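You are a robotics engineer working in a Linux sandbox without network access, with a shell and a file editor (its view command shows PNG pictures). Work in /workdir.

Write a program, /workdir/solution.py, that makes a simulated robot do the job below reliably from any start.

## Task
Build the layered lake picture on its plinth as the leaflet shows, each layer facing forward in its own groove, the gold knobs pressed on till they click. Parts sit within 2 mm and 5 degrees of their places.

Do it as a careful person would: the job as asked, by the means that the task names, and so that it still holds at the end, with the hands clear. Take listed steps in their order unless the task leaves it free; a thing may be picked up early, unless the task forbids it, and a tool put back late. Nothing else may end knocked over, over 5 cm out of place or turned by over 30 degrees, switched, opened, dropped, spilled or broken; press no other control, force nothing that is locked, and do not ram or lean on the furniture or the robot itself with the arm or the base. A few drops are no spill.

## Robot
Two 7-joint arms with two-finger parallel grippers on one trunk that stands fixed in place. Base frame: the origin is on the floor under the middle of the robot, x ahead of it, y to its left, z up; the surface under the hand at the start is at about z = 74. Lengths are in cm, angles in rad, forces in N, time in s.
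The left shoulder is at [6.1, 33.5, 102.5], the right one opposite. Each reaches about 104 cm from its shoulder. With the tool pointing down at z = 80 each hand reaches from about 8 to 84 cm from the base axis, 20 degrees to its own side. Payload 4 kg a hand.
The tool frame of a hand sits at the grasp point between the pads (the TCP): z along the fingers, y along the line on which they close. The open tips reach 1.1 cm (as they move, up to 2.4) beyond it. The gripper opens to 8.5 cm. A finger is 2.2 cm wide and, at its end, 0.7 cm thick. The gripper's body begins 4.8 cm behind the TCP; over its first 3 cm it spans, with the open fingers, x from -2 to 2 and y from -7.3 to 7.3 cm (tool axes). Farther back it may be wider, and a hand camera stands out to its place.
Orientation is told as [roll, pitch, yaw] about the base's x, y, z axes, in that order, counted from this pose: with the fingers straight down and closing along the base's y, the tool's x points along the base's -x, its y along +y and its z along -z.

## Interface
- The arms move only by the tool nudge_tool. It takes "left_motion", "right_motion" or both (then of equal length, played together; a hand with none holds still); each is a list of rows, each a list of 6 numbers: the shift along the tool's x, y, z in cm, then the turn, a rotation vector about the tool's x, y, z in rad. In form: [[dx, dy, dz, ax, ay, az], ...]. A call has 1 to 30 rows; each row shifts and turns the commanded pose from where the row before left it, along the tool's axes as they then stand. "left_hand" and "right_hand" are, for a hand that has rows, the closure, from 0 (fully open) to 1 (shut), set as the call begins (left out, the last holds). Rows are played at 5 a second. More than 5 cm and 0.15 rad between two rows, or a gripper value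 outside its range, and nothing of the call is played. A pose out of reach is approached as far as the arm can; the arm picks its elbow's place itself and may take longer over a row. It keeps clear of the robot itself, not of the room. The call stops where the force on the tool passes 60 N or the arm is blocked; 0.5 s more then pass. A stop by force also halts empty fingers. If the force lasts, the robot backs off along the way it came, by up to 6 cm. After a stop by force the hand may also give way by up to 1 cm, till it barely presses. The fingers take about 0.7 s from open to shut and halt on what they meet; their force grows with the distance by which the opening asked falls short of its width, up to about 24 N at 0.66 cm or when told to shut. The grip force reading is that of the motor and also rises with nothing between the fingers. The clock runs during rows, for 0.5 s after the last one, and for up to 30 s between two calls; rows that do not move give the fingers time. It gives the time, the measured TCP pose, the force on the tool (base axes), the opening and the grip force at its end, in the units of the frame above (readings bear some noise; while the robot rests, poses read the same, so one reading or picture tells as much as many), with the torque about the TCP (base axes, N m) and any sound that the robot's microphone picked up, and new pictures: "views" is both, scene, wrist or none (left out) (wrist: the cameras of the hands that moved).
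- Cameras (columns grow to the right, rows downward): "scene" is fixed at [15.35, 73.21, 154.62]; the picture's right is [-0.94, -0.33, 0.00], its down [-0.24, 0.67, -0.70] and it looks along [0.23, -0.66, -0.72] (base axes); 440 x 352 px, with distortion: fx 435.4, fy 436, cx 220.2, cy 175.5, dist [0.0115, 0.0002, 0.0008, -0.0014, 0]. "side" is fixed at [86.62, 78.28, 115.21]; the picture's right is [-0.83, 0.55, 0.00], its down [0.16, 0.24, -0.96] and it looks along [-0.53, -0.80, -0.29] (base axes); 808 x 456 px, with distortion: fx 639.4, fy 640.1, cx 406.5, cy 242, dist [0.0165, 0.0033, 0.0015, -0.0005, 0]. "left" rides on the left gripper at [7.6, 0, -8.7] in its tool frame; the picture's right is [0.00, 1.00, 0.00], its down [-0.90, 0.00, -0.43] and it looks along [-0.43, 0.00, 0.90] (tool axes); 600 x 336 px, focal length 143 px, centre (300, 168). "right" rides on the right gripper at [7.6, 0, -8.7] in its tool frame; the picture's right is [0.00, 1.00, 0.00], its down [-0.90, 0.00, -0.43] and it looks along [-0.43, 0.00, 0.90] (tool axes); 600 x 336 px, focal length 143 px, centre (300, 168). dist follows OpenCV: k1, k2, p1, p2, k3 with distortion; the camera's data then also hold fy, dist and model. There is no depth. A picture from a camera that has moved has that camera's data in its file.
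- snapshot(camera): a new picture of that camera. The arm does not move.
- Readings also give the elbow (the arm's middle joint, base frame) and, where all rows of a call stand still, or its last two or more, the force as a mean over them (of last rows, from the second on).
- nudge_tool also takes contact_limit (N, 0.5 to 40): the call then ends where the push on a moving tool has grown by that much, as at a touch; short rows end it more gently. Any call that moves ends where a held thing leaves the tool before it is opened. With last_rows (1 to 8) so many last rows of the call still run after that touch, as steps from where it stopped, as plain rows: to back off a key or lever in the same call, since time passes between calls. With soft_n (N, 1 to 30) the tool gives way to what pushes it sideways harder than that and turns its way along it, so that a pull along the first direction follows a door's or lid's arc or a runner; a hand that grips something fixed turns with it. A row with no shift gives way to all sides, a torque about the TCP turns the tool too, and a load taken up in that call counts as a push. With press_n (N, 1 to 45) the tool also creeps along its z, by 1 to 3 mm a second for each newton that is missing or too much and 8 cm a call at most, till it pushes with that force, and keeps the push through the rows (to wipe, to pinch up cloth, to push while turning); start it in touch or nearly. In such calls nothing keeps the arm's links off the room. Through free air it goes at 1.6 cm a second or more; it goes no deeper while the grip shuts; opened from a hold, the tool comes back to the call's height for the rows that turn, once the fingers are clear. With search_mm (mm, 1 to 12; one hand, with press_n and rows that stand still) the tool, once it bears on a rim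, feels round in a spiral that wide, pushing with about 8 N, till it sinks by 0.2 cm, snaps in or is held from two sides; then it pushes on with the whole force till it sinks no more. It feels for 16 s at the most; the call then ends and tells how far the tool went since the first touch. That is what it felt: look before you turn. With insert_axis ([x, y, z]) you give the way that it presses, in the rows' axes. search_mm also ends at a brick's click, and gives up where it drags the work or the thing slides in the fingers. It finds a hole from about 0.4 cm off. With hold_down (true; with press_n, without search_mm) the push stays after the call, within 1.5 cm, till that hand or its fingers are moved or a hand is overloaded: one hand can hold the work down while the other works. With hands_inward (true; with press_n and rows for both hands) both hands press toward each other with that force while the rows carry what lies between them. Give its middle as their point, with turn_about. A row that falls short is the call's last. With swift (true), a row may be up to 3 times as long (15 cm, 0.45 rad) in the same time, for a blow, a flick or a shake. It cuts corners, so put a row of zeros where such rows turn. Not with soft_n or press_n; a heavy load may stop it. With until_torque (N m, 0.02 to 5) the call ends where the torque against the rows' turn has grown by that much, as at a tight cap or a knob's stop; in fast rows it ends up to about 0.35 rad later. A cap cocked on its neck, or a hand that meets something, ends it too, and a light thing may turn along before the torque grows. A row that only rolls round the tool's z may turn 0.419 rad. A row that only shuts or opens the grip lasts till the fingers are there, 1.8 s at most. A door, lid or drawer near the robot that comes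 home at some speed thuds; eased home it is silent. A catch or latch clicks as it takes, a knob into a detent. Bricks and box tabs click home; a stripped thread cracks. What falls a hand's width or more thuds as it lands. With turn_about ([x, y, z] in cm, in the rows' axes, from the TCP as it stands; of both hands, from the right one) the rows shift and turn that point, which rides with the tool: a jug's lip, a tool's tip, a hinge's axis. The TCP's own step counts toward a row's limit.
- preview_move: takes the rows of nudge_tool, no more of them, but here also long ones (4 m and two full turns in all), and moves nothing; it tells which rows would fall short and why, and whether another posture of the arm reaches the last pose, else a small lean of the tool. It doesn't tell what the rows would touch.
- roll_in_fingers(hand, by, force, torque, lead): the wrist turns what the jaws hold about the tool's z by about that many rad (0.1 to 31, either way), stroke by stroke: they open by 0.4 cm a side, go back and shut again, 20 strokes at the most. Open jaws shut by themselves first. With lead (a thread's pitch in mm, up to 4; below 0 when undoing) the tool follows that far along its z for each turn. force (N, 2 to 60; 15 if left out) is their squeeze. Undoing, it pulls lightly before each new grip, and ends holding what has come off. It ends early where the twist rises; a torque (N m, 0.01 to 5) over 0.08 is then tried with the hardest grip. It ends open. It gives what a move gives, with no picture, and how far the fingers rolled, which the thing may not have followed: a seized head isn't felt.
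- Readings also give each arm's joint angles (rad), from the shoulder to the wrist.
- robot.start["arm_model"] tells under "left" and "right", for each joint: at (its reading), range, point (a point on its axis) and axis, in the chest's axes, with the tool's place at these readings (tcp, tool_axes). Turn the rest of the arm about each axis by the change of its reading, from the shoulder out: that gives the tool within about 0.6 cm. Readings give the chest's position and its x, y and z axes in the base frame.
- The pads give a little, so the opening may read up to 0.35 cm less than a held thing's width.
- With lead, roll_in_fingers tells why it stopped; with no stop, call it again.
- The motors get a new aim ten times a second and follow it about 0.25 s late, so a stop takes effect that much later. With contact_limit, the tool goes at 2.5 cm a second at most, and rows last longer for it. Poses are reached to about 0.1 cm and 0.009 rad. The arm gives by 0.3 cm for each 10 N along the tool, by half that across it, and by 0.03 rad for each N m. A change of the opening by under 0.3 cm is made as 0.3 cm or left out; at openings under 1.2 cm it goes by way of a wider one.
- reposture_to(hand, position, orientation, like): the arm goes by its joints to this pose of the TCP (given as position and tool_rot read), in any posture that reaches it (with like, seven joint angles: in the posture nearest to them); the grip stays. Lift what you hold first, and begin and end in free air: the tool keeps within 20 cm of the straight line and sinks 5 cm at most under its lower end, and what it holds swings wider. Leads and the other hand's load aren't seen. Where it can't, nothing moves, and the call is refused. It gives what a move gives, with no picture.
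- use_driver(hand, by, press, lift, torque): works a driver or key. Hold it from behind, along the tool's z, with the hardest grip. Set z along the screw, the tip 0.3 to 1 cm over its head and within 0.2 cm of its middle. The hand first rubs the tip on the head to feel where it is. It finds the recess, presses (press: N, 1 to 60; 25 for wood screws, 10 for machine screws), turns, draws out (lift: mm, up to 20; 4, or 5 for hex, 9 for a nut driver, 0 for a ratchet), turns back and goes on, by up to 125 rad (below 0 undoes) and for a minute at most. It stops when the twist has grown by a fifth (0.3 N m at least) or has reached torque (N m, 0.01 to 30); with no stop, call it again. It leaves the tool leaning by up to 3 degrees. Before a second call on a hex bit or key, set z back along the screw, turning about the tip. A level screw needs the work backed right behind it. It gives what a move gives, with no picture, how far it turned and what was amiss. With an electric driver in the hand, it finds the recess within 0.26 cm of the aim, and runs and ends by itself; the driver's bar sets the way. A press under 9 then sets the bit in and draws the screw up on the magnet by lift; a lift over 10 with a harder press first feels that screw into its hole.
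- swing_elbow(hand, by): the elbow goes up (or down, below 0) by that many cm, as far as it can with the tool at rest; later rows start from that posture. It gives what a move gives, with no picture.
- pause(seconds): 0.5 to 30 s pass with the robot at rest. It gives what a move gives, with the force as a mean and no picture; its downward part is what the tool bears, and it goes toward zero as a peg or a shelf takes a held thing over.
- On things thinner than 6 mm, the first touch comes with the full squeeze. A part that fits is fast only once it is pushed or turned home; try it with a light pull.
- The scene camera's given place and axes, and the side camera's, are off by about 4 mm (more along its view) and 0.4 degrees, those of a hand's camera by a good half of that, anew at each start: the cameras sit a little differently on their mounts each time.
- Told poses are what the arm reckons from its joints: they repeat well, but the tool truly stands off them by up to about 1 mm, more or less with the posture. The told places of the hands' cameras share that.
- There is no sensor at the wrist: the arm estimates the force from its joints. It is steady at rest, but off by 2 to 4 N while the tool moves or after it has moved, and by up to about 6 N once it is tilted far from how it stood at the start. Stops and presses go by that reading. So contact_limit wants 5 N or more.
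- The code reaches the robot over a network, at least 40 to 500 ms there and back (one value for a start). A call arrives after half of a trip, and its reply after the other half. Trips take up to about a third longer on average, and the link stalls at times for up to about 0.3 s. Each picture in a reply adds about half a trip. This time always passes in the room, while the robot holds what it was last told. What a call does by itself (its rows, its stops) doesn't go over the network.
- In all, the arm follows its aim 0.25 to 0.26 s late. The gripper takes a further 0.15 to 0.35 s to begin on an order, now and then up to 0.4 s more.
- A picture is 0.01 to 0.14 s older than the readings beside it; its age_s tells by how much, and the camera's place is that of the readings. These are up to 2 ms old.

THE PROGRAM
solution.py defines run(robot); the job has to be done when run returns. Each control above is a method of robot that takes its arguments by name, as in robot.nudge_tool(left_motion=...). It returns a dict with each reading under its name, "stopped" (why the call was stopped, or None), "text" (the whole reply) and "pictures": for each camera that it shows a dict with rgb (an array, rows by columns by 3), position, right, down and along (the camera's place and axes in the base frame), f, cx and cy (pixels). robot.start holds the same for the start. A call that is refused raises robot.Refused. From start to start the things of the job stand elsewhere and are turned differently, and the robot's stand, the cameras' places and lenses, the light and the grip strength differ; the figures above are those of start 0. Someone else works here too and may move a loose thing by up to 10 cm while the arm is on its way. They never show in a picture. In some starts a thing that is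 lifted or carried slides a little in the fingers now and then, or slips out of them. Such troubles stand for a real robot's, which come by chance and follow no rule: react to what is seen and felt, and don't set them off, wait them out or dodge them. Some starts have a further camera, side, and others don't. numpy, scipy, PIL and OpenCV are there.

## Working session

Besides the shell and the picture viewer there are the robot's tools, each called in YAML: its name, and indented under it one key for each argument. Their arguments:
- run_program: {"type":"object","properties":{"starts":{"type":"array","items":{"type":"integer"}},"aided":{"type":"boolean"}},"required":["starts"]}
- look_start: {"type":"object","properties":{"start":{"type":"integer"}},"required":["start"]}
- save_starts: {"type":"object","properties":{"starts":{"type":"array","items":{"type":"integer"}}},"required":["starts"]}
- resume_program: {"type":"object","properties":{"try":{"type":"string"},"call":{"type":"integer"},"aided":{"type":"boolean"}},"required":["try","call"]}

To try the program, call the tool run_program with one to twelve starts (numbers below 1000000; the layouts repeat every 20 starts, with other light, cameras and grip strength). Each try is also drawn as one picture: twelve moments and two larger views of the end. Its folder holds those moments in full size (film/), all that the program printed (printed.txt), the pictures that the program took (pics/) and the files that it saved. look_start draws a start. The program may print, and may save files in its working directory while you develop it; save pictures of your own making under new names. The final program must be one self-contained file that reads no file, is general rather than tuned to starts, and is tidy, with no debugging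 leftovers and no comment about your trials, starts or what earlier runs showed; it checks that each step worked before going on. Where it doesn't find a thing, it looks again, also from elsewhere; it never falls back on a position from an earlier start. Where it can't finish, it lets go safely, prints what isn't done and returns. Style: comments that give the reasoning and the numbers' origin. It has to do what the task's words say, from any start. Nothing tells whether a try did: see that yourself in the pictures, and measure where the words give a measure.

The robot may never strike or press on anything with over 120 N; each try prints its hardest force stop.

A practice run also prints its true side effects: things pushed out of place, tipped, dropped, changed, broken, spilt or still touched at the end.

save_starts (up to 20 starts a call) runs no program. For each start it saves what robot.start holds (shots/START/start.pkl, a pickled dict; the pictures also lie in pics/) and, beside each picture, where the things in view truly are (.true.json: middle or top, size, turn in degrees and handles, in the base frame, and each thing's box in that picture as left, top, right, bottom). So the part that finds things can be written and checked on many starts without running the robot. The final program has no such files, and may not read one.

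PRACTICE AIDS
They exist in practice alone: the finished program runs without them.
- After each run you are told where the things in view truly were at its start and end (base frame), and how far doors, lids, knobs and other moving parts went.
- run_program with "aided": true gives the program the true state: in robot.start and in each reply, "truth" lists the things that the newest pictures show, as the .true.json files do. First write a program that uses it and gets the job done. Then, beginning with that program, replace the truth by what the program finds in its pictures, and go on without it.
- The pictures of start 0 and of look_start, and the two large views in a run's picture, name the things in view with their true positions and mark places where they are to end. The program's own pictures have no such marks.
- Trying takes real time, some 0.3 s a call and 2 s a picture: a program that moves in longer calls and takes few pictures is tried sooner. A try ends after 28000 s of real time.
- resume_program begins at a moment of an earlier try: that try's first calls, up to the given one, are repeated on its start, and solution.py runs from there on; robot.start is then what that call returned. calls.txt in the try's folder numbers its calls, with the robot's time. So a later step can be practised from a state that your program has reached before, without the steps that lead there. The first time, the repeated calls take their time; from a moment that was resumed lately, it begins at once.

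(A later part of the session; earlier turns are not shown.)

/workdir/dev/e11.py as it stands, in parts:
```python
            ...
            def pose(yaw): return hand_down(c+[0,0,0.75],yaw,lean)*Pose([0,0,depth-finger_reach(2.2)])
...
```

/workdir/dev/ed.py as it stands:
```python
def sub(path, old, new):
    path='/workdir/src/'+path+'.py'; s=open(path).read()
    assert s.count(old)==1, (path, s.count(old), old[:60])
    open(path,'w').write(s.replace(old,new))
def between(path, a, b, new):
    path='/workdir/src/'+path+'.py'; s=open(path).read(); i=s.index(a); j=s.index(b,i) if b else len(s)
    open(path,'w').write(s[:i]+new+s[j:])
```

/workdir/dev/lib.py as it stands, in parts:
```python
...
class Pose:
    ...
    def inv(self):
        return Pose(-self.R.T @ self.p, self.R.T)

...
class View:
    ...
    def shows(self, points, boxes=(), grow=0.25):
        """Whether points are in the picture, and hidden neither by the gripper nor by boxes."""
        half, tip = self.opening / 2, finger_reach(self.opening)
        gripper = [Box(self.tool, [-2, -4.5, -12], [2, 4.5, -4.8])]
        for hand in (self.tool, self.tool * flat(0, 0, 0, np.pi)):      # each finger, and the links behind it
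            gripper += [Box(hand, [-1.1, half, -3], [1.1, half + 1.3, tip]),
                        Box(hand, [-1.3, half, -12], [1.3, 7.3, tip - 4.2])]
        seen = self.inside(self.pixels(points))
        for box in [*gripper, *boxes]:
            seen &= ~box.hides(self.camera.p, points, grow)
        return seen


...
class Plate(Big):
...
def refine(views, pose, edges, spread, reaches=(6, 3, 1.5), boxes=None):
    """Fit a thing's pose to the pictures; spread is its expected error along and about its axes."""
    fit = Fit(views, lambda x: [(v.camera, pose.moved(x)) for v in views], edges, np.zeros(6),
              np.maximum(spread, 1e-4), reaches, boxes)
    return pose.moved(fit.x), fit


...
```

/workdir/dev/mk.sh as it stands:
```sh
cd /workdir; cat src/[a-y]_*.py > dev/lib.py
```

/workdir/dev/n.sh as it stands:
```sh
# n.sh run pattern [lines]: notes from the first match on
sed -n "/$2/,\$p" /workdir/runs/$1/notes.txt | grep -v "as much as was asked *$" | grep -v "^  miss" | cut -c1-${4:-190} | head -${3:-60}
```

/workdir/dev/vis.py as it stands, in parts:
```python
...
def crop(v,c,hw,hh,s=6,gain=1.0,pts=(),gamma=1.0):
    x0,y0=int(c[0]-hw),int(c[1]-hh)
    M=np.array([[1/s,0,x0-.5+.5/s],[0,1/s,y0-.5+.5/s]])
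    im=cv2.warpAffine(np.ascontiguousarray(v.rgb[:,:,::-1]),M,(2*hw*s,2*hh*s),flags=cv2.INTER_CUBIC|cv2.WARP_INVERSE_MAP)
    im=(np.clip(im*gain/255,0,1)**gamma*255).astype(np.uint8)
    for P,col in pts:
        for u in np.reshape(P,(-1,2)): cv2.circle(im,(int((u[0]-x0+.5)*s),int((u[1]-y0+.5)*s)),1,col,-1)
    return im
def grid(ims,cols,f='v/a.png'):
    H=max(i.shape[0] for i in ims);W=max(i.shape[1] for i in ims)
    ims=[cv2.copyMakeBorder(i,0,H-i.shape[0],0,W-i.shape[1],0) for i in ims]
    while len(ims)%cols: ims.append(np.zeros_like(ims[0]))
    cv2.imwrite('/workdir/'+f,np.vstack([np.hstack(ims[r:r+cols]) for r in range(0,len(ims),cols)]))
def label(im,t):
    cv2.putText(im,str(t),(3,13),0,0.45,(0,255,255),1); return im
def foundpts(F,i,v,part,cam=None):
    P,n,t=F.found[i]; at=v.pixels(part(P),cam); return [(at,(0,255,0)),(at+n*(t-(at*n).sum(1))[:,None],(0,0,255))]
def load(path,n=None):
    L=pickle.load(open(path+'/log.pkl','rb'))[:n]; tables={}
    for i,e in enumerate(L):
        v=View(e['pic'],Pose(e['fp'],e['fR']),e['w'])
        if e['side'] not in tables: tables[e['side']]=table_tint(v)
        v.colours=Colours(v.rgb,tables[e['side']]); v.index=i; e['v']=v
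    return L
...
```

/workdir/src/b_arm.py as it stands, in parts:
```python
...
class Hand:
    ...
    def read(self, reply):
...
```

```bash
cd /workdir && for s in 201 214 315 22 216; do echo "-- $s"; sh dev/n.sh 031_start$s "== set_plate" 60 210 | sed '/== set_knob/,$d' | head -26; done
```

```text
-- 201
== set_plate [] right 206 t414
plate 50 [ 54.02 -31.48  76.06] [-0.08 -0.28 -0.24] [ 0.   -0.    0.19] 118 118
  gripped 5.60 27 N [ 0.01  0.01 -0.1 ]
  ~true in hand 51 open top plate [-0.03 -0.07  0.81] tilt 1
  ~true in hand 52 open top plate [0.11 0.05 0.88] tilt 1
  plinth 52 [-0.01  0.41 -0.03] 1.65 [0.02 0.09] 21 30
  ~true in hand 53 open top plate [ 0.11 -0.04  0.89] tilt 1
  plinth 53 [-0.07 -0.5  -0.09] -1.54 [0.01 0.02] 63 86
  held 53 [-0.09 -0.01  0.08] [-0.01 -0.2  -0.14] 84 103
  plate depth [ 0.06 -0.    1.66]
   #223 t452 nudge r {'press_n': 12, 'insert_axis': [0.0019999986666669333, -2.168404344971009e-19, 0.9999980000006667], 'search_mm': 3} [54.32  2.05 88.3 ] F [-0.1  0.7  0.8] w 5.55 the right tool went since t
  plate depth [0.15 0.15 0.73]
!! set_plate the top plate didn't go down over the pins 224 
  ~true in hand 54 open top plate [ 0.15 -0.06  0.77] tilt 7
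== set_plate [] right 231 t474
plate 56 [ 54.01 -31.62  76.07] [-0.09 -0.12 -0.23] [ 0.   -0.    0.29] 118 118
  gripped 5.60 28 N [ 0.07  0.03 -0.09]
  ~true in hand 57 open top plate [-0.09 -0.06  0.93] tilt 0
  ~true in hand 58 open top plate [ 0.07 -0.01  0.83] tilt 1
  plinth 58 [ 0.04  0.54 -0.03] 1.83 [0.02 0.09] 21 30
  ~true in hand 59 open top plate [0.02 0.04 0.88] tilt 0
  plinth 59 [-0.06 -0.53 -0.09] -1.82 [0.01 0.02] 62 86
  held 59 [-0.09 -0.02  0.04] [ 0.24 -0.28  0.1 ] 91 103
  plate depth [0.12 0.07 1.63]
   #247 t512 nudge r {'press_n': 12, 'insert_axis': [0.003999989333341866, -0.003999957333469865, 0.9999840000853331], 'search_mm': 3} [54.24  1.98 88.23] F [-0.4  0.1  0.6] w 5.55 the right tool went since the
  plate depth [ 0.07  0.02 -0.08]
-- 214
== set_plate [] right 207 t344
plate 50 [ 54.15 -31.37  76.15] [ 0.05 -0.17 -0.15] [0.   0.   0.05] 118 118
  gripped 5.60 23 N [ 0.01 -0.06 -0.05]
  ~true in hand 51 open top plate [-0.2  -0.1   0.91] tilt 2
  ~true in hand 52 open top plate [-0.14 -0.02  0.91] tilt 2
  plinth 52 [-0.17  0.37 -0.05] -0.83 [0.03 0.09] 28 29
  ~true in hand 53 open top plate [-0.12 -0.03  0.92] tilt 2
  plinth 53 [ 0.07 -0.2  -0.13] 0.87 [0.01 0.01] 80 90
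  held 53 [ 0.02 -0.   -0.23] [ 0.11 -3.42 -0.12] 77 106
  plate depth [ 0.16 -0.03  0.47]
  plate depth [ 0.16 -0.02  0.46]
!! set_plate the top plate didn't go down over the pins 224 
  ~true in hand 54 open top plate [-0.12 -0.1   0.85] tilt 7
== set_plate [] right 231 t391
plate 56 [ 54.21 -31.38  76.21] [ 0.11 -0.18 -0.09] [0.   0.   0.38] 116 118
  gripped 5.60 24 N [-0.03 -0.05 -0.05]
  ~true in hand 57 open top plate [-0.12 -0.12  0.9 ] tilt 1
  ~true in hand 58 open top plate [-0.14 -0.1   0.95] tilt 1
  plinth 58 [-0.05  0.15 -0.03] -0.27 [0.03 0.08] 29 30
  ~true in hand 59 open top plate [-0.15 -0.06  0.93] tilt 1
  plinth 59 [ 0.06 -0.17 -0.12] 0.33 [0.01 0.01] 82 88
  held 59 [ 0.01 -0.02 -0.38] [-0.01 -3.68 -0.12] 78 108
  plate depth [ 0.11 -0.04 -0.15]
  plate depth [ 0.1  -0.03 -0.48]
  plinth 60 [-0.02 -0.01 -0.03] -0.23 [0.01 0.01] 249 266
-- 315
== set_plate [] right 206 t329
plate 51 [ 38.94 -26.35  76.22] [-0.16  0.05 -0.08] [ 0.   -0.    0.23] 147 148
  gripped 5.62 32 N [ 0.01  0.   -0.07]
  ~true in hand 52 open top plate [ 0.03 -0.11  0.96] tilt 1
  ~true in hand 53 open top plate [ 0.06 -0.06  0.98] tilt 1
  plinth 53 [-0.16  0.04 -0.03] 0.25 [0.02 0.03] 31 31
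  ~true in hand 54 open top plate [ 0.03 -0.04  1.02] tilt 1
  plinth 54 [-0.07 -0.14 -0.1 ] -0.80 [0.01 0.02] 73 90
  held 54 [0.02 0.11 0.19] [ 0.31 -1.11  0.75] 75 103
  plate depth [0.05 0.03 1.76]
   #223 t360 nudge r {'press_n': 12, 'insert_axis': [0.013999542671148512, -0.00499948917673762, 0.9998895028516753], 'search_mm': 3} [38.5  10.77 88.35] F [0.4 0.4 2. ] w 5.62 the right tool went since the fir
  plate depth [0.11 0.11 0.88]
!! set_plate the top plate didn't go down over the pins 224 
  ~true in hand 55 open top plate [ 0.05 -0.08  0.86] tilt 7
   #227 t369 nudge r {'contact_limit': 5} [ 38.92 -26.28  80.11] F [1.3 0.  0.2] w 1.76 stopped in row 13 (right hand): the held thing left the tool 
== set_plate [] right 227 t369
plate 57 [ 38.82 -26.32  76.22] [ 0.02  0.08 -0.08] [-0.   -0.    0.41] 148 148
  gripped 5.62 33 N [ 0.03  0.   -0.06]
  ~true in hand 58 open top plate [ 0.04 -0.02  0.94] tilt 1
  ~true in hand 59 open top plate [ 0.02 -0.05  1.  ] tilt 0
  plinth 59 [ 0.16  0.16 -0.04] 1.16 [0.03 0.08] 31 31
  ~true in hand 60 open top plate [ 0.08 -0.06  0.98] tilt 0
  plinth 60 [-0.04 -0.11 -0.1 ] -0.56 [0.01 0.01] 80 87
  held 60 [0.01 0.08 0.04] [ 0.07 -0.16 -0.  ] 93 103
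  plate depth [ 0.05  0.02 -0.  ]
  plate depth [ 0.03  0.02 -0.01]
-- 22
== set_plate [] right 250 t419
plate 51 [ 44.09 -31.28  76.16] [-0.11 -0.08 -0.14] [0.   0.   0.31] 148 148
  gripped 5.61 34 N [ 0.05 -0.03 -0.05]
  ~true in hand 52 open top plate [-0.17  0.06  0.85] tilt 2
  ~true in hand 53 open top plate [-0.2  -0.    1.44] tilt 0
  plinth 53 [ 0.36  0.34 -0.02] 1.82 [0.02 0.1 ] 19 30
  ~true in hand 54 open top plate [-0.18  0.05  1.42] tilt 0
  sought plinth [38.8 -1.2 76.4] 0.4997256398200989
  plinth 54 [0.27 0.06 0.01] -1.29 [0.03 0.02] 48 142
  ~true in hand 55 open top plate [-0.19  0.04  1.43] tilt 0
  sought plinth [33.4 -8.7 76.4] 0.5366154909133911
  plinth 55 [ 0.22  0.6  -0.01] 2.01 [0.04 0.02] 53 138
  ~true in hand 56 open top plate [-0.19  0.05  1.4 ] tilt 0
  sought plinth [38.8  3.3 76.4] 0.4933970272541046
  plinth 56 [-0.16  0.48 -0.02] -0.41 [0.04 0.14] 15 68
!! set_plate the plinth isn't to be seen 268 
  ~true in hand 57 open top plate [-0.19  0.05  1.4 ] tilt 0
== set_plate [] right 275 t472
plate 59 [ 44.09 -31.28  76.15] [-0.11 -0.08 -0.15] [0.   0.   0.63] 147 148
  gripped 5.61 34 N [ 0.03 -0.01 -0.04]
  ~true in hand 60 open top plate [-0.12  0.12  0.84] tilt 2
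  ~true in hand 61 open top plate [-0.21  0.09  0.9 ] tilt 2
  plinth 61 [ 0.36  0.32 -0.03] 1.68 [0.02 0.09] 21 30
  ~true in hand 62 open top plate [-0.16 -0.01  0.82] tilt 2
  plinth 62 [-0.14 -0.41 -0.04] -1.49 [0.02 0.02] 42 55
  held 62 [-0.02 -0.02  0.09] [-0.27 -0.15 -0.33] 90 103
-- 216
== set_plate [] right 246 t380
plate 66 [ 42.55 -41.14  76.24] [ 0.15 -0.05 -0.06] [ 0.    0.   -1.11] 116 118
  gripped 5.60 23 N [-0.01  0.05  0.  ]
  ~true in hand 67 open top plate [-0.07 -0.01  0.92] tilt 2
  ~true in hand 68 open top plate [-0.01 -0.05  1.27] tilt 1
  plinth 68 [ 0.31 -0.61  0.01] 6.76 [0.04 0.04] 14 31
  ~true in hand 69 open top plate [-0.07 -0.06  1.19] tilt 1
  sought plinth [40.3 -7.8 76.4] 0.5115510821342468
  plinth 69 [ 0.27  0.34 -0.01] -0.74 [0.06 0.02] 48 189
  ~true in hand 70 open top plate [-0.02  0.05  1.83] tilt 0
  sought plinth [ 35.5 -17.1  76.4] 0.49207475781440735
  plinth 70 [-0.22  0.54  0.01] 2.61 [0.07 0.03] 36 190
  ~true in hand 71 open top plate [-0.07  0.05  1.74] tilt 0
  sought plinth [35.8 -0.6 76.4] 0.49875926971435547
  plinth 71 [-0.54  0.39  0.01] -0.28 [0.05 0.03] 39 191
!! set_plate the plinth isn't to be seen 264 
  ~true in hand 72 open top plate [-0.08  0.01  1.76] tilt 0
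== set_plate [] right 271 t429
plate 74 [ 42.53 -41.19  76.28] [ 0.13 -0.1  -0.02] [ 0.    0.   -1.19] 117 118
  gripped 5.60 22 N [0.04 0.04 0.02]
  ~true in hand 75 open top plate [-0.09 -0.01  0.91] tilt 1
  ~true in hand 76 open top plate [-0.06 -0.03  0.89] tilt 1
  plinth 76 [-0.15  0.21  0.  ] -0.23 [0.03 0.08] 23 29
  ~true in hand 77 open top plate [-0.03 -0.07  0.9 ] tilt 1
  plinth 77 [ 0.02 -0.1  -0.06] 0.29 [0.01 0.01] 74 88
  held 77 [ 0.04  0.   -0.04] [-0.09 -0.45 -0.23] 80 88
```

```bash
cd /workdir && for f in runs/0{19,20,21,31}*/notes.txt; do echo -n "$(echo $f | cut -d/ -f2): "; grep "plate depth\|!! set_plate" $f | sed 's/  plate depth//; s/!! set_plate/!!/' | cut -c1-26 | tr '\n' ' '; echo; done; grep -n -A22 "def set_plate" bak/src_0800/m_builder.py | tail -12; sed -n '/== set_plate/,/== set_knob/p' runs/021_start200/notes.txt runs/021_start209/notes.txt | cut -c1-150 | head -24
```

```text
019_start100: 
019_start101: 
019_start103: 
019_start105: 
019_start107: 
019_start108: 
019_start109: 
019_start111: 
019_start112: 
019_start114: 
020_start1: 
020_start2: 
020_start21: 
020_start6: 
021_start200:  [ 0.03  0.02 -0.07]  [ 0.04  0.05 -0.09] 
021_start201:  [-0.    0.04 -0.09]  [ 0.06  0.12 -0.09] 
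021_start203:  [ 0.    0.05 -0.06]  [ 0.01  0.05 -0.07] 
021_start204:  [ 0.06 -0.03  0.78]  [-0.02  0.02 -0.2 ] 
021_start205:  [ 0.02 -0.08  0.58]  [ 0.31 -0.05  0.55] !! the top plate didn't go  [0.01 0.05 0.57]  [0.28 0.01 0.51] !! the top plate didn't go  [0.02 0.03 0.52]  [0.32 0.01 0.47] !! the top plate didn't go  [-0.02  0.08  0.56]  [ 0.08 -0.22  0.51] !! the top plate didn't go  [0.01 0.1  1.42]  [ 0.07 -0.01  0.83] !! the top plate didn't go 
021_start207:  [-0.02 -0.02  0.09]  [0.   0.06 0.01] 
021_start208:  [ 0.03 -0.02 -0.02]  [ 0.1  -0.   -0.05] 
021_start209:  [ 0.03 -0.    0.02]  [0.04 0.03 0.03] 
021_start211: !! the part slipped out of !! the top plate isn't to  !! the top plate isn't to  !! the top plate isn't to  !! the top plate isn't to  
021_start212:  [ 0.03  0.13 -0.01]  [ 0.07  0.16 -0.03] 
021_start214:  [ 0.03 -0.03 -0.  ]  [ 0.11 -0.05 -0.05] 
021_start216:  [ 0.01 -0.07  1.83]  [0.31 0.08 1.83] !! the top plate didn't go  [0.04 0.03 0.05]  [ 0.04  0.03 -0.01] 
031_start200:  [ 0.    0.05 -0.04]  [ 0.01  0.1  -0.08] 
031_start201:  [ 0.06 -0.    1.66]  [0.15 0.15 0.73] !! the top plate didn't go  [0.12 0.07 1.63]  [ 0.07  0.02 -0.08] 
031_start205:  [-0.    0.01  0.02]  [-0.    0.06  0.02] 
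031_start211:  [ 0.03  0.04 -0.04]  [ 0.05  0.05 -0.06] 
031_start214:  [ 0.16 -0.03  0.47]  [ 0.16 -0.02  0.46] !! the top plate didn't go  [ 0.11 -0.04 -0.15]  [ 0.1  -0.03 -0.48] 
031_start216: !! the plinth isn't to be   [0.   0.02 0.19]  [0.   0.03 0.19] 
031_start22: !! the plinth isn't to be   [ 0.01  0.05 -0.02]  [ 0.05  0.09 -0.03] 
031_start302: 
031_start306: 
031_start313:  [ 0.08  0.09 -0.12]  [ 0.07  0.08 -0.13] 
031_start315:  [0.05 0.03 1.76]  [0.11 0.11 0.88] !! the top plate didn't go  [ 0.05  0.02 -0.  ]  [ 0.03  0.02 -0.01] 
031_start319:  [-0.03 -0.08  0.07]  [ 0.06 -0.05  0.02] 
417-        hand.travel(plate * grip * Pose([-MOUNT.p[0] + 1, 0, -10]), CLEAR, 6.9)
418-        view = hand.look()
419-        plate, fit = refine([view], plate, plate_edges, [0.5, 0.5, 0.3, 0, 0, 0.05])
420-        note("plate", view.index, plate.p, fit.x[:3], np.degrees(fit.x[3:]), fit.count, fit.sought)
421-        if fit.share < 0.6:
422-            raise Trouble("the top plate isn't where it was")
423-        held = self.take(hand, plate, grip, 2 * PLATE[1])
424-        hand.safe = CLEAR + 1
425-        hand.move((hand.aim.raised(1.6), 0.8))
426-        # The plate would hide the frame, so the camera looks from behind and from in front of its middle.
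427-        def aside(y):
428-            return Pose([-(seat * held.inv)(MOUNT.p)[0], y, PIN + 4]) * seat * held.inv
== set_plate () right 319 t467
plate 85 [ 39.03 -31.22  76.31] [ 0.23 -0.02  0.01] [ 0.    0.   -1.01] 87 118
  gripped 5.60 22 N
  ~true in hand 86 open top plate [-0.02 -0.12  0.94] tilt 0
   #329 t487 nudge r {} [37.83 -4.37 93.31] F [ 0.3 -2.1  0. ] w 5.6 heard: thud 
  ~true in hand 87 open top plate [0.07 0.02 1.02] tilt 0
  plinth 87 [-0.15  0.07  0.01] -0.09 [0.03 0.07] 25 25
  held 87 [ 0.06  0.05 -0.01] [ 0.11 -0.05 -0.14] 77 78
  ~true in hand 88 open top plate [0.03 0.1  0.98] tilt 0
  plate depth [ 0.03  0.02 -0.07]
  plate depth [ 0.04  0.05 -0.09]
  ~true in hand 89 open top plate [0.06 0.05 0.92] tilt 1
  plinth 90 [-0.01 -0.01 -0.02] 0.07 [0.01 0.01] 177 200
== set_knob (-1,) right 338 t496
== set_plate () right 194 t395
plate 51 [ 43.9  -41.16  76.23] [ 0.    0.24 -0.07] [ 0.   -0.    0.25] 145 148
  gripped 5.60 44 N
  ~true in hand 52 open top plate [0.09 0.14 0.93] tilt 1
  ~true in hand 53 open top plate [-0.12  0.04  1.36] tilt 0
  plinth 53 [ 0.09 -0.12 -0.08] 0.27 [0.01 0.03] 51 51
  held 53 [ 0.07 -0.03 -0.36] [ 0.18  0.35 -0.09] 72 78
  ~true in hand 54 open top plate [-0.08  0.07  1.38] tilt 0
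   #208 t420 nudge r {'contact_limit': 6} [34.61 -9.51 87.93] F [-0.3 -0.8  0.6] w 5.6 stopped in row 9 (right hand): the force on the tool changed by
  plate depth [ 0.03 -0.    0.02]
```

```bash
cd /workdir && cat > dev/t78.py <<'E'
exec(open('/workdir/dev/vis.py').read())
ims=[]
for s,idx in ((201,(52,53)),(315,(53,54)),(216,(68,69))):
    L=load('runs/031_start%d'%s,max(idx)+1)
    for i in idx:
        v=L[i]['v']; ims.append(label(crop(v,(300,130),130,130,2),'%d %d'%(s,i)))
grid(ims,2)
E
python3 dev/t78.py; python3 -c "
import cv2; a=cv2.imread('/workdir/v/a.png'); h=a.shape[0]//3; import numpy as np
cv2.imwrite('/workdir/v/a.png',cv2.resize(np.hstack([np.vstack([a[k*h:(k+1)*h,:520],a[k*h:(k+1)*h,520:]]) for k in range(3)]),None,fx=.85,fy=.85))"
```

```text
(no output)
```

View /workdir/v/a.png

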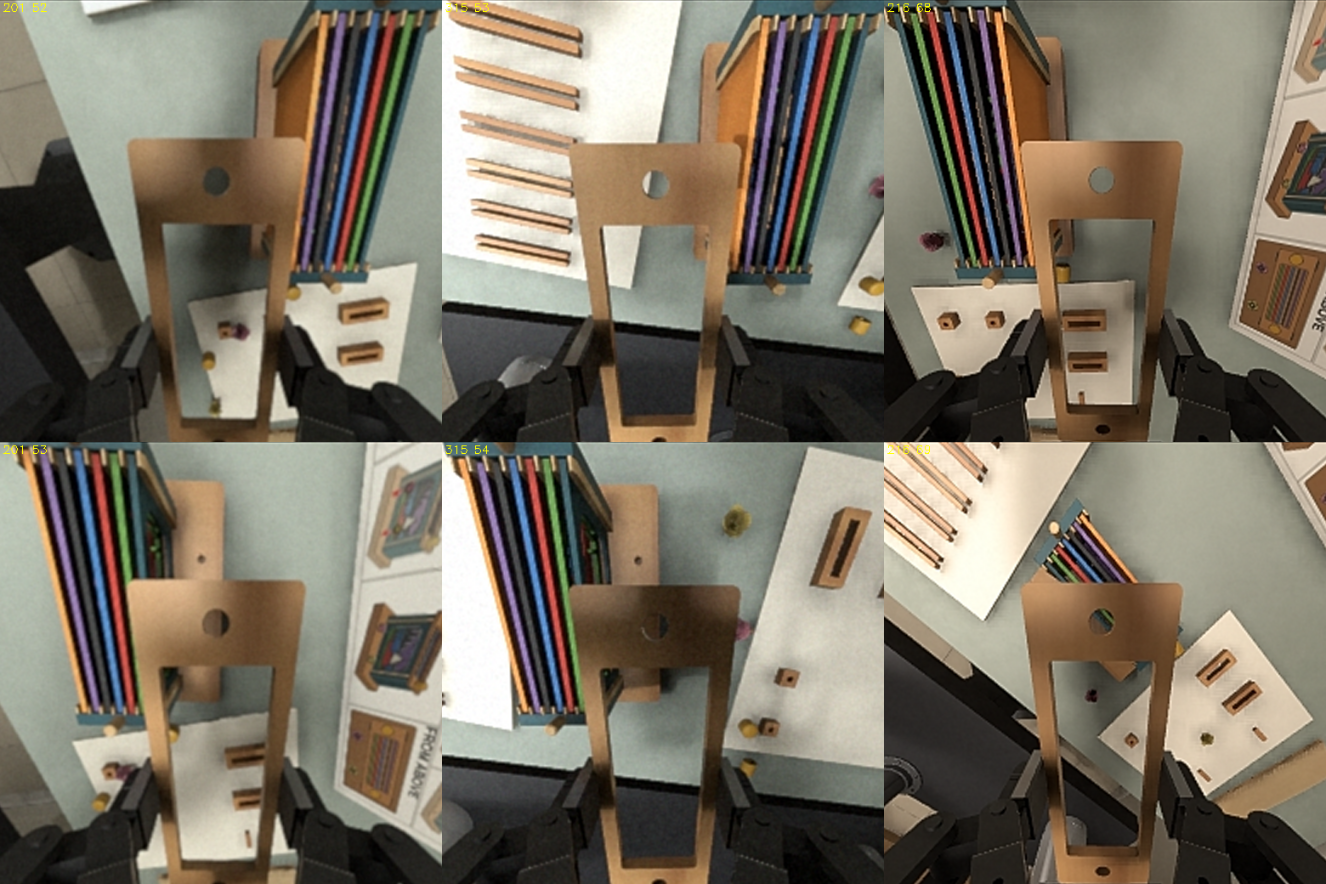

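```bash
cd /workdir && cat > dev/t79.py <<'E'
exec(open('/workdir/dev/vis.py').read())
import re
ims=[]
for s in (22,200,201,205,211,214,216,313,315,319):
    L=load('runs/031_start%d'%s)
    for i,e in enumerate(L):
        if e['tag']=='hover<set_plate' and L[i-1]['tag'].startswith('close_on'):
            out=''
            for j in (i,i+1):
                v=L[j]['v']; t=[t for t in L[j]['truth'] if 'plate' in t['name']][0]
                held=Plate.usual[0].pose.inv; c=v.tool.inv(t['centre'])
                for spread in ([0.2, 0.1, 0.5, 0.01, 0.04, 0.01],[0.2,0.1,0.5,0.003,0.005,0.01]):
                    p,fit=refine([v],v.tool*held,held_plate_edges,spread,(7,4,2,1.5))
                    h=v.tool.inv*p
                    if j==i or spread[4]>0.01: out+=' | %s %s %d/%d'%(h([0,0,-.35])-c,np.round(np.degrees(fit.x[4:]),1),fit.count,fit.sought)
                    if s==214 and len(ims)<2 and spread[4]>0.01: ims.append(crop(v,(300,180),50,125,4,1,foundpts(fit,0,v,p)))
            print(s,i,t['tilt'],out)
grid(ims,2)
E
python3 dev/t79.py
```

```text
22 53 0  | [0.13 0.03 0.14] [0.  0.1] 102/107 | [0.13 0.03 0.14] [0.  0.1] 103/107 | [ 0.11 -0.03  0.15] [-0.3  0. ] 96/107
22 61 2  | [ 0.16 -0.05  0.04] [ 0.3 -0.3] 99/102 | [ 0.16 -0.04  0.04] [ 0.2 -0.3] 100/103 | [0.11 0.03 0.12] [ 0.1 -0.3] 90/103
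200 80 1  | [-0.12 -0.12  0.12] [0.2 0.2] 82/92 | [-0.12 -0.12  0.13] [0.  0.2] 82/92 | [-0.06 -0.12  0.06] [-0.   0.2] 94/102
201 52 1  | [-0.22  0.02  0.2 ] [-0.4  0.1] 87/103 | [-0.22  0.03  0.19] [-0.2  0.1] 83/103 | [-0.21  0.05  0.12] [ 0.2 -0.1] 84/103
201 58 0  | [-0.26  0.09  0.24] [0.1 0.2] 83/104 | [-0.25  0.08  0.26] [-0.1  0.2] 85/104 | [-0.19 -0.02  0.18] [0.3 0.1] 89/103
205 52 3  | [0.09 0.15 0.07] [-0.2  0.4] 87/101 | [0.09 0.15 0.07] [-0.1  0.4] 86/101 | [0.07 0.17 0.08] [-0.1 -0. ] 87/101
211 52 1  | [ 0.17 -0.05  0.14] [-0.6 -0.1] 80/89 | [ 0.17 -0.05  0.15] [-0.2 -0.2] 78/89 | [ 0.11 -0.13  0.01] [-0.1 -0.1] 86/89
214 52 2  | [ 0.09 -0.02  0.01] [-0.4 -0.1] 85/91 | [ 0.09 -0.02  0.03] [-0.2 -0.1] 85/91 | [0.09 0.02 0.05] [-0.2 -0.2] 88/92
214 58 1  | [0.11 0.08 0.05] [-1.1 -0.3] 84/91 | [0.11 0.07 0.07] [-0.3 -0.3] 84/93 | [0.13 0.06 0.11] [-0.1 -0.3] 91/96
216 68 1  | [0.02 0.07 0.03] [-0.1 -0.1] 88/90 | [0.02 0.07 0.03] [-0.  -0.1] 89/90 | [0.08 0.07 0.09] [-0.  -0.1] 82/90
216 76 1  | [0.06 0.03 0.11] [ 0.1 -0.2] 76/88 | [0.06 0.03 0.11] [ 0.  -0.2] 76/88 | [0.02 0.07 0.11] [ 0.4 -0.2] 80/88
313 55 1  | [-0.06  0.21  0.15] [-0.2  0. ] 88/101 | [-0.06  0.21  0.21] [ 0.1 -0. ] 77/90 | [-0.06  0.22  0.19] [-0.2 -0.3] 63/91
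315 53 1  | [-0.08  0.    0.05] [0.1 0.3] 99/103 | [-0.08 -0.    0.05] [0.1 0.3] 99/103 | [-0.02 -0.07 -0.12] [1.1 0.7] 74/103
315 59 0  | [-0.03  0.    0.06] [-0.3  0.1] 95/103 | [-0.03  0.01  0.08] [0.  0.1] 89/103 | [-0.11 -0.02  0.06] [ 0.1 -0.1] 93/103
319 52 2  | [ 0.09  0.04 -0.  ] [-1.1 -0.2] 83/89 | [0.1  0.04 0.04] [-0.3 -0.2] 82/90 | [0.14 0.06 0.03] [ 0.1 -0.2] 82/91
```

View /workdir/v/a.png

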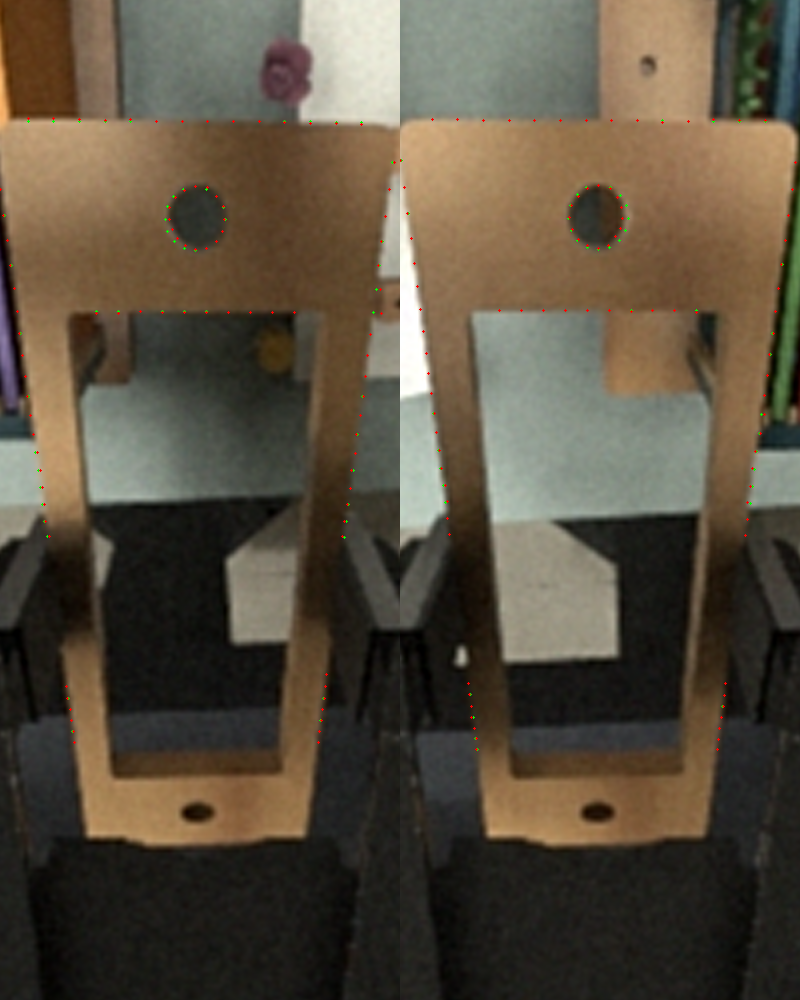

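```bash
cd /workdir && python3 - <<'E'
exec(open('/workdir/dev/ed.py').read())
sub('c_view','[2, 4.5, -4.8])]','[2, 4.5, -5.9])]')
E
sh dev/mk.sh; sed -i 's/for spread in .*:$/for spread in ([0.2, 0.1, 0.5, 0.01, 0.06, 0.01],):/; s/(7,4,2,1.5)/(8,8,4,2,1.5)/; s/fit.x\[4:\]/fit.x[3:]/; s/if s==214 and len(ims)<2/if s in (214,205) and len(ims)<4/; s/grid(ims,2)/grid(ims,4)/; s/50,125,4,1/50,125,3,1/' dev/t79.py; python3 dev/t79.py
```

```text
22 53 0  | [0.13 0.03 0.13] [-0.2 -0.1  0.1] 145/149 | [ 0.11 -0.07 -0.06] [ 0.  -2.5 -0.4] 98/150
22 61 2  | [ 0.17 -0.05  0.02] [ 0.5  0.2 -0.3] 145/149 | [0.11 0.03 0.13] [ 0.4 -0.  -0.4] 134/150
200 80 1  | [-0.12 -0.12  0.11] [0.3 0.1 0.2] 137/150 | [-0.06 -0.11  0.07] [0.2 0.  0.2] 141/150
201 52 1  | [-0.22  0.01  0.24] [ 0.3  0.2 -0. ] 129/149 | [-0.21  0.08  0.17] [0.4 0.5 0.1] 140/149
201 58 0  | [-0.26  0.08  0.27] [ 0.1  0.7 -0. ] 125/150 | [-0.2  -0.    0.21] [-0.1  0.5  0.3] 140/149
205 52 3  | [0.08 0.13 0.09] [ 0.4 -0.   0.2] 133/150 | [0.06 0.17 0.1 ] [0.3 0.1 0. ] 138/148
211 52 1  | [ 0.17 -0.06  0.14] [ 0.3 -0.4 -0.2] 130/150 | [ 0.11 -0.13  0.01] [ 0.1 -0.  -0.1] 135/149
214 52 2  | [ 0.1  -0.01  0.05] [-0.3  0.  -0.1] 140/151 | [0.09 0.02 0.05] [-0.4 -0.2 -0.2] 137/150
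214 58 1  | [0.12 0.08 0.11] [-0.2 -0.3 -0.4] 136/151 | [0.13 0.06 0.11] [-0.1 -0.1 -0.3] 140/150
216 68 1  | [0.01 0.07 0.02] [ 0.2 -0.2 -0.1] 145/150 | [0.08 0.07 0.09] [ 0.2 -0.1 -0.1] 139/150
216 76 1  | [0.06 0.03 0.1 ] [-0.2 -0.1 -0.1] 126/150 | [0.02 0.08 0.07] [-0.   0.  -0.1] 131/150
313 55 1  | [-0.06  0.21  0.17] [-0.2 -0.1  0. ] 129/148 | [-0.06  0.25  0.18] [-0.2  0.2 -0.1] 119/148
315 53 1  | [-0.08 -0.    0.03] [-0.3 -0.1  0.3] 146/151 | [-0.03 -0.06 -0.1 ] [-0.5  0.5  0.6] 127/151
315 59 0  | [-0.03 -0.01  0.06] [ 0.3 -0.3 -0. ] 141/151 | [-0.11 -0.04 -0.  ] [0.4 0.2 0.1] 131/151
319 52 2  | [0.1  0.04 0.06] [-0.  -0.4 -0.2] 139/150 | [0.14 0.06 0.03] [-0.3  0.1 -0.1] 136/149
```

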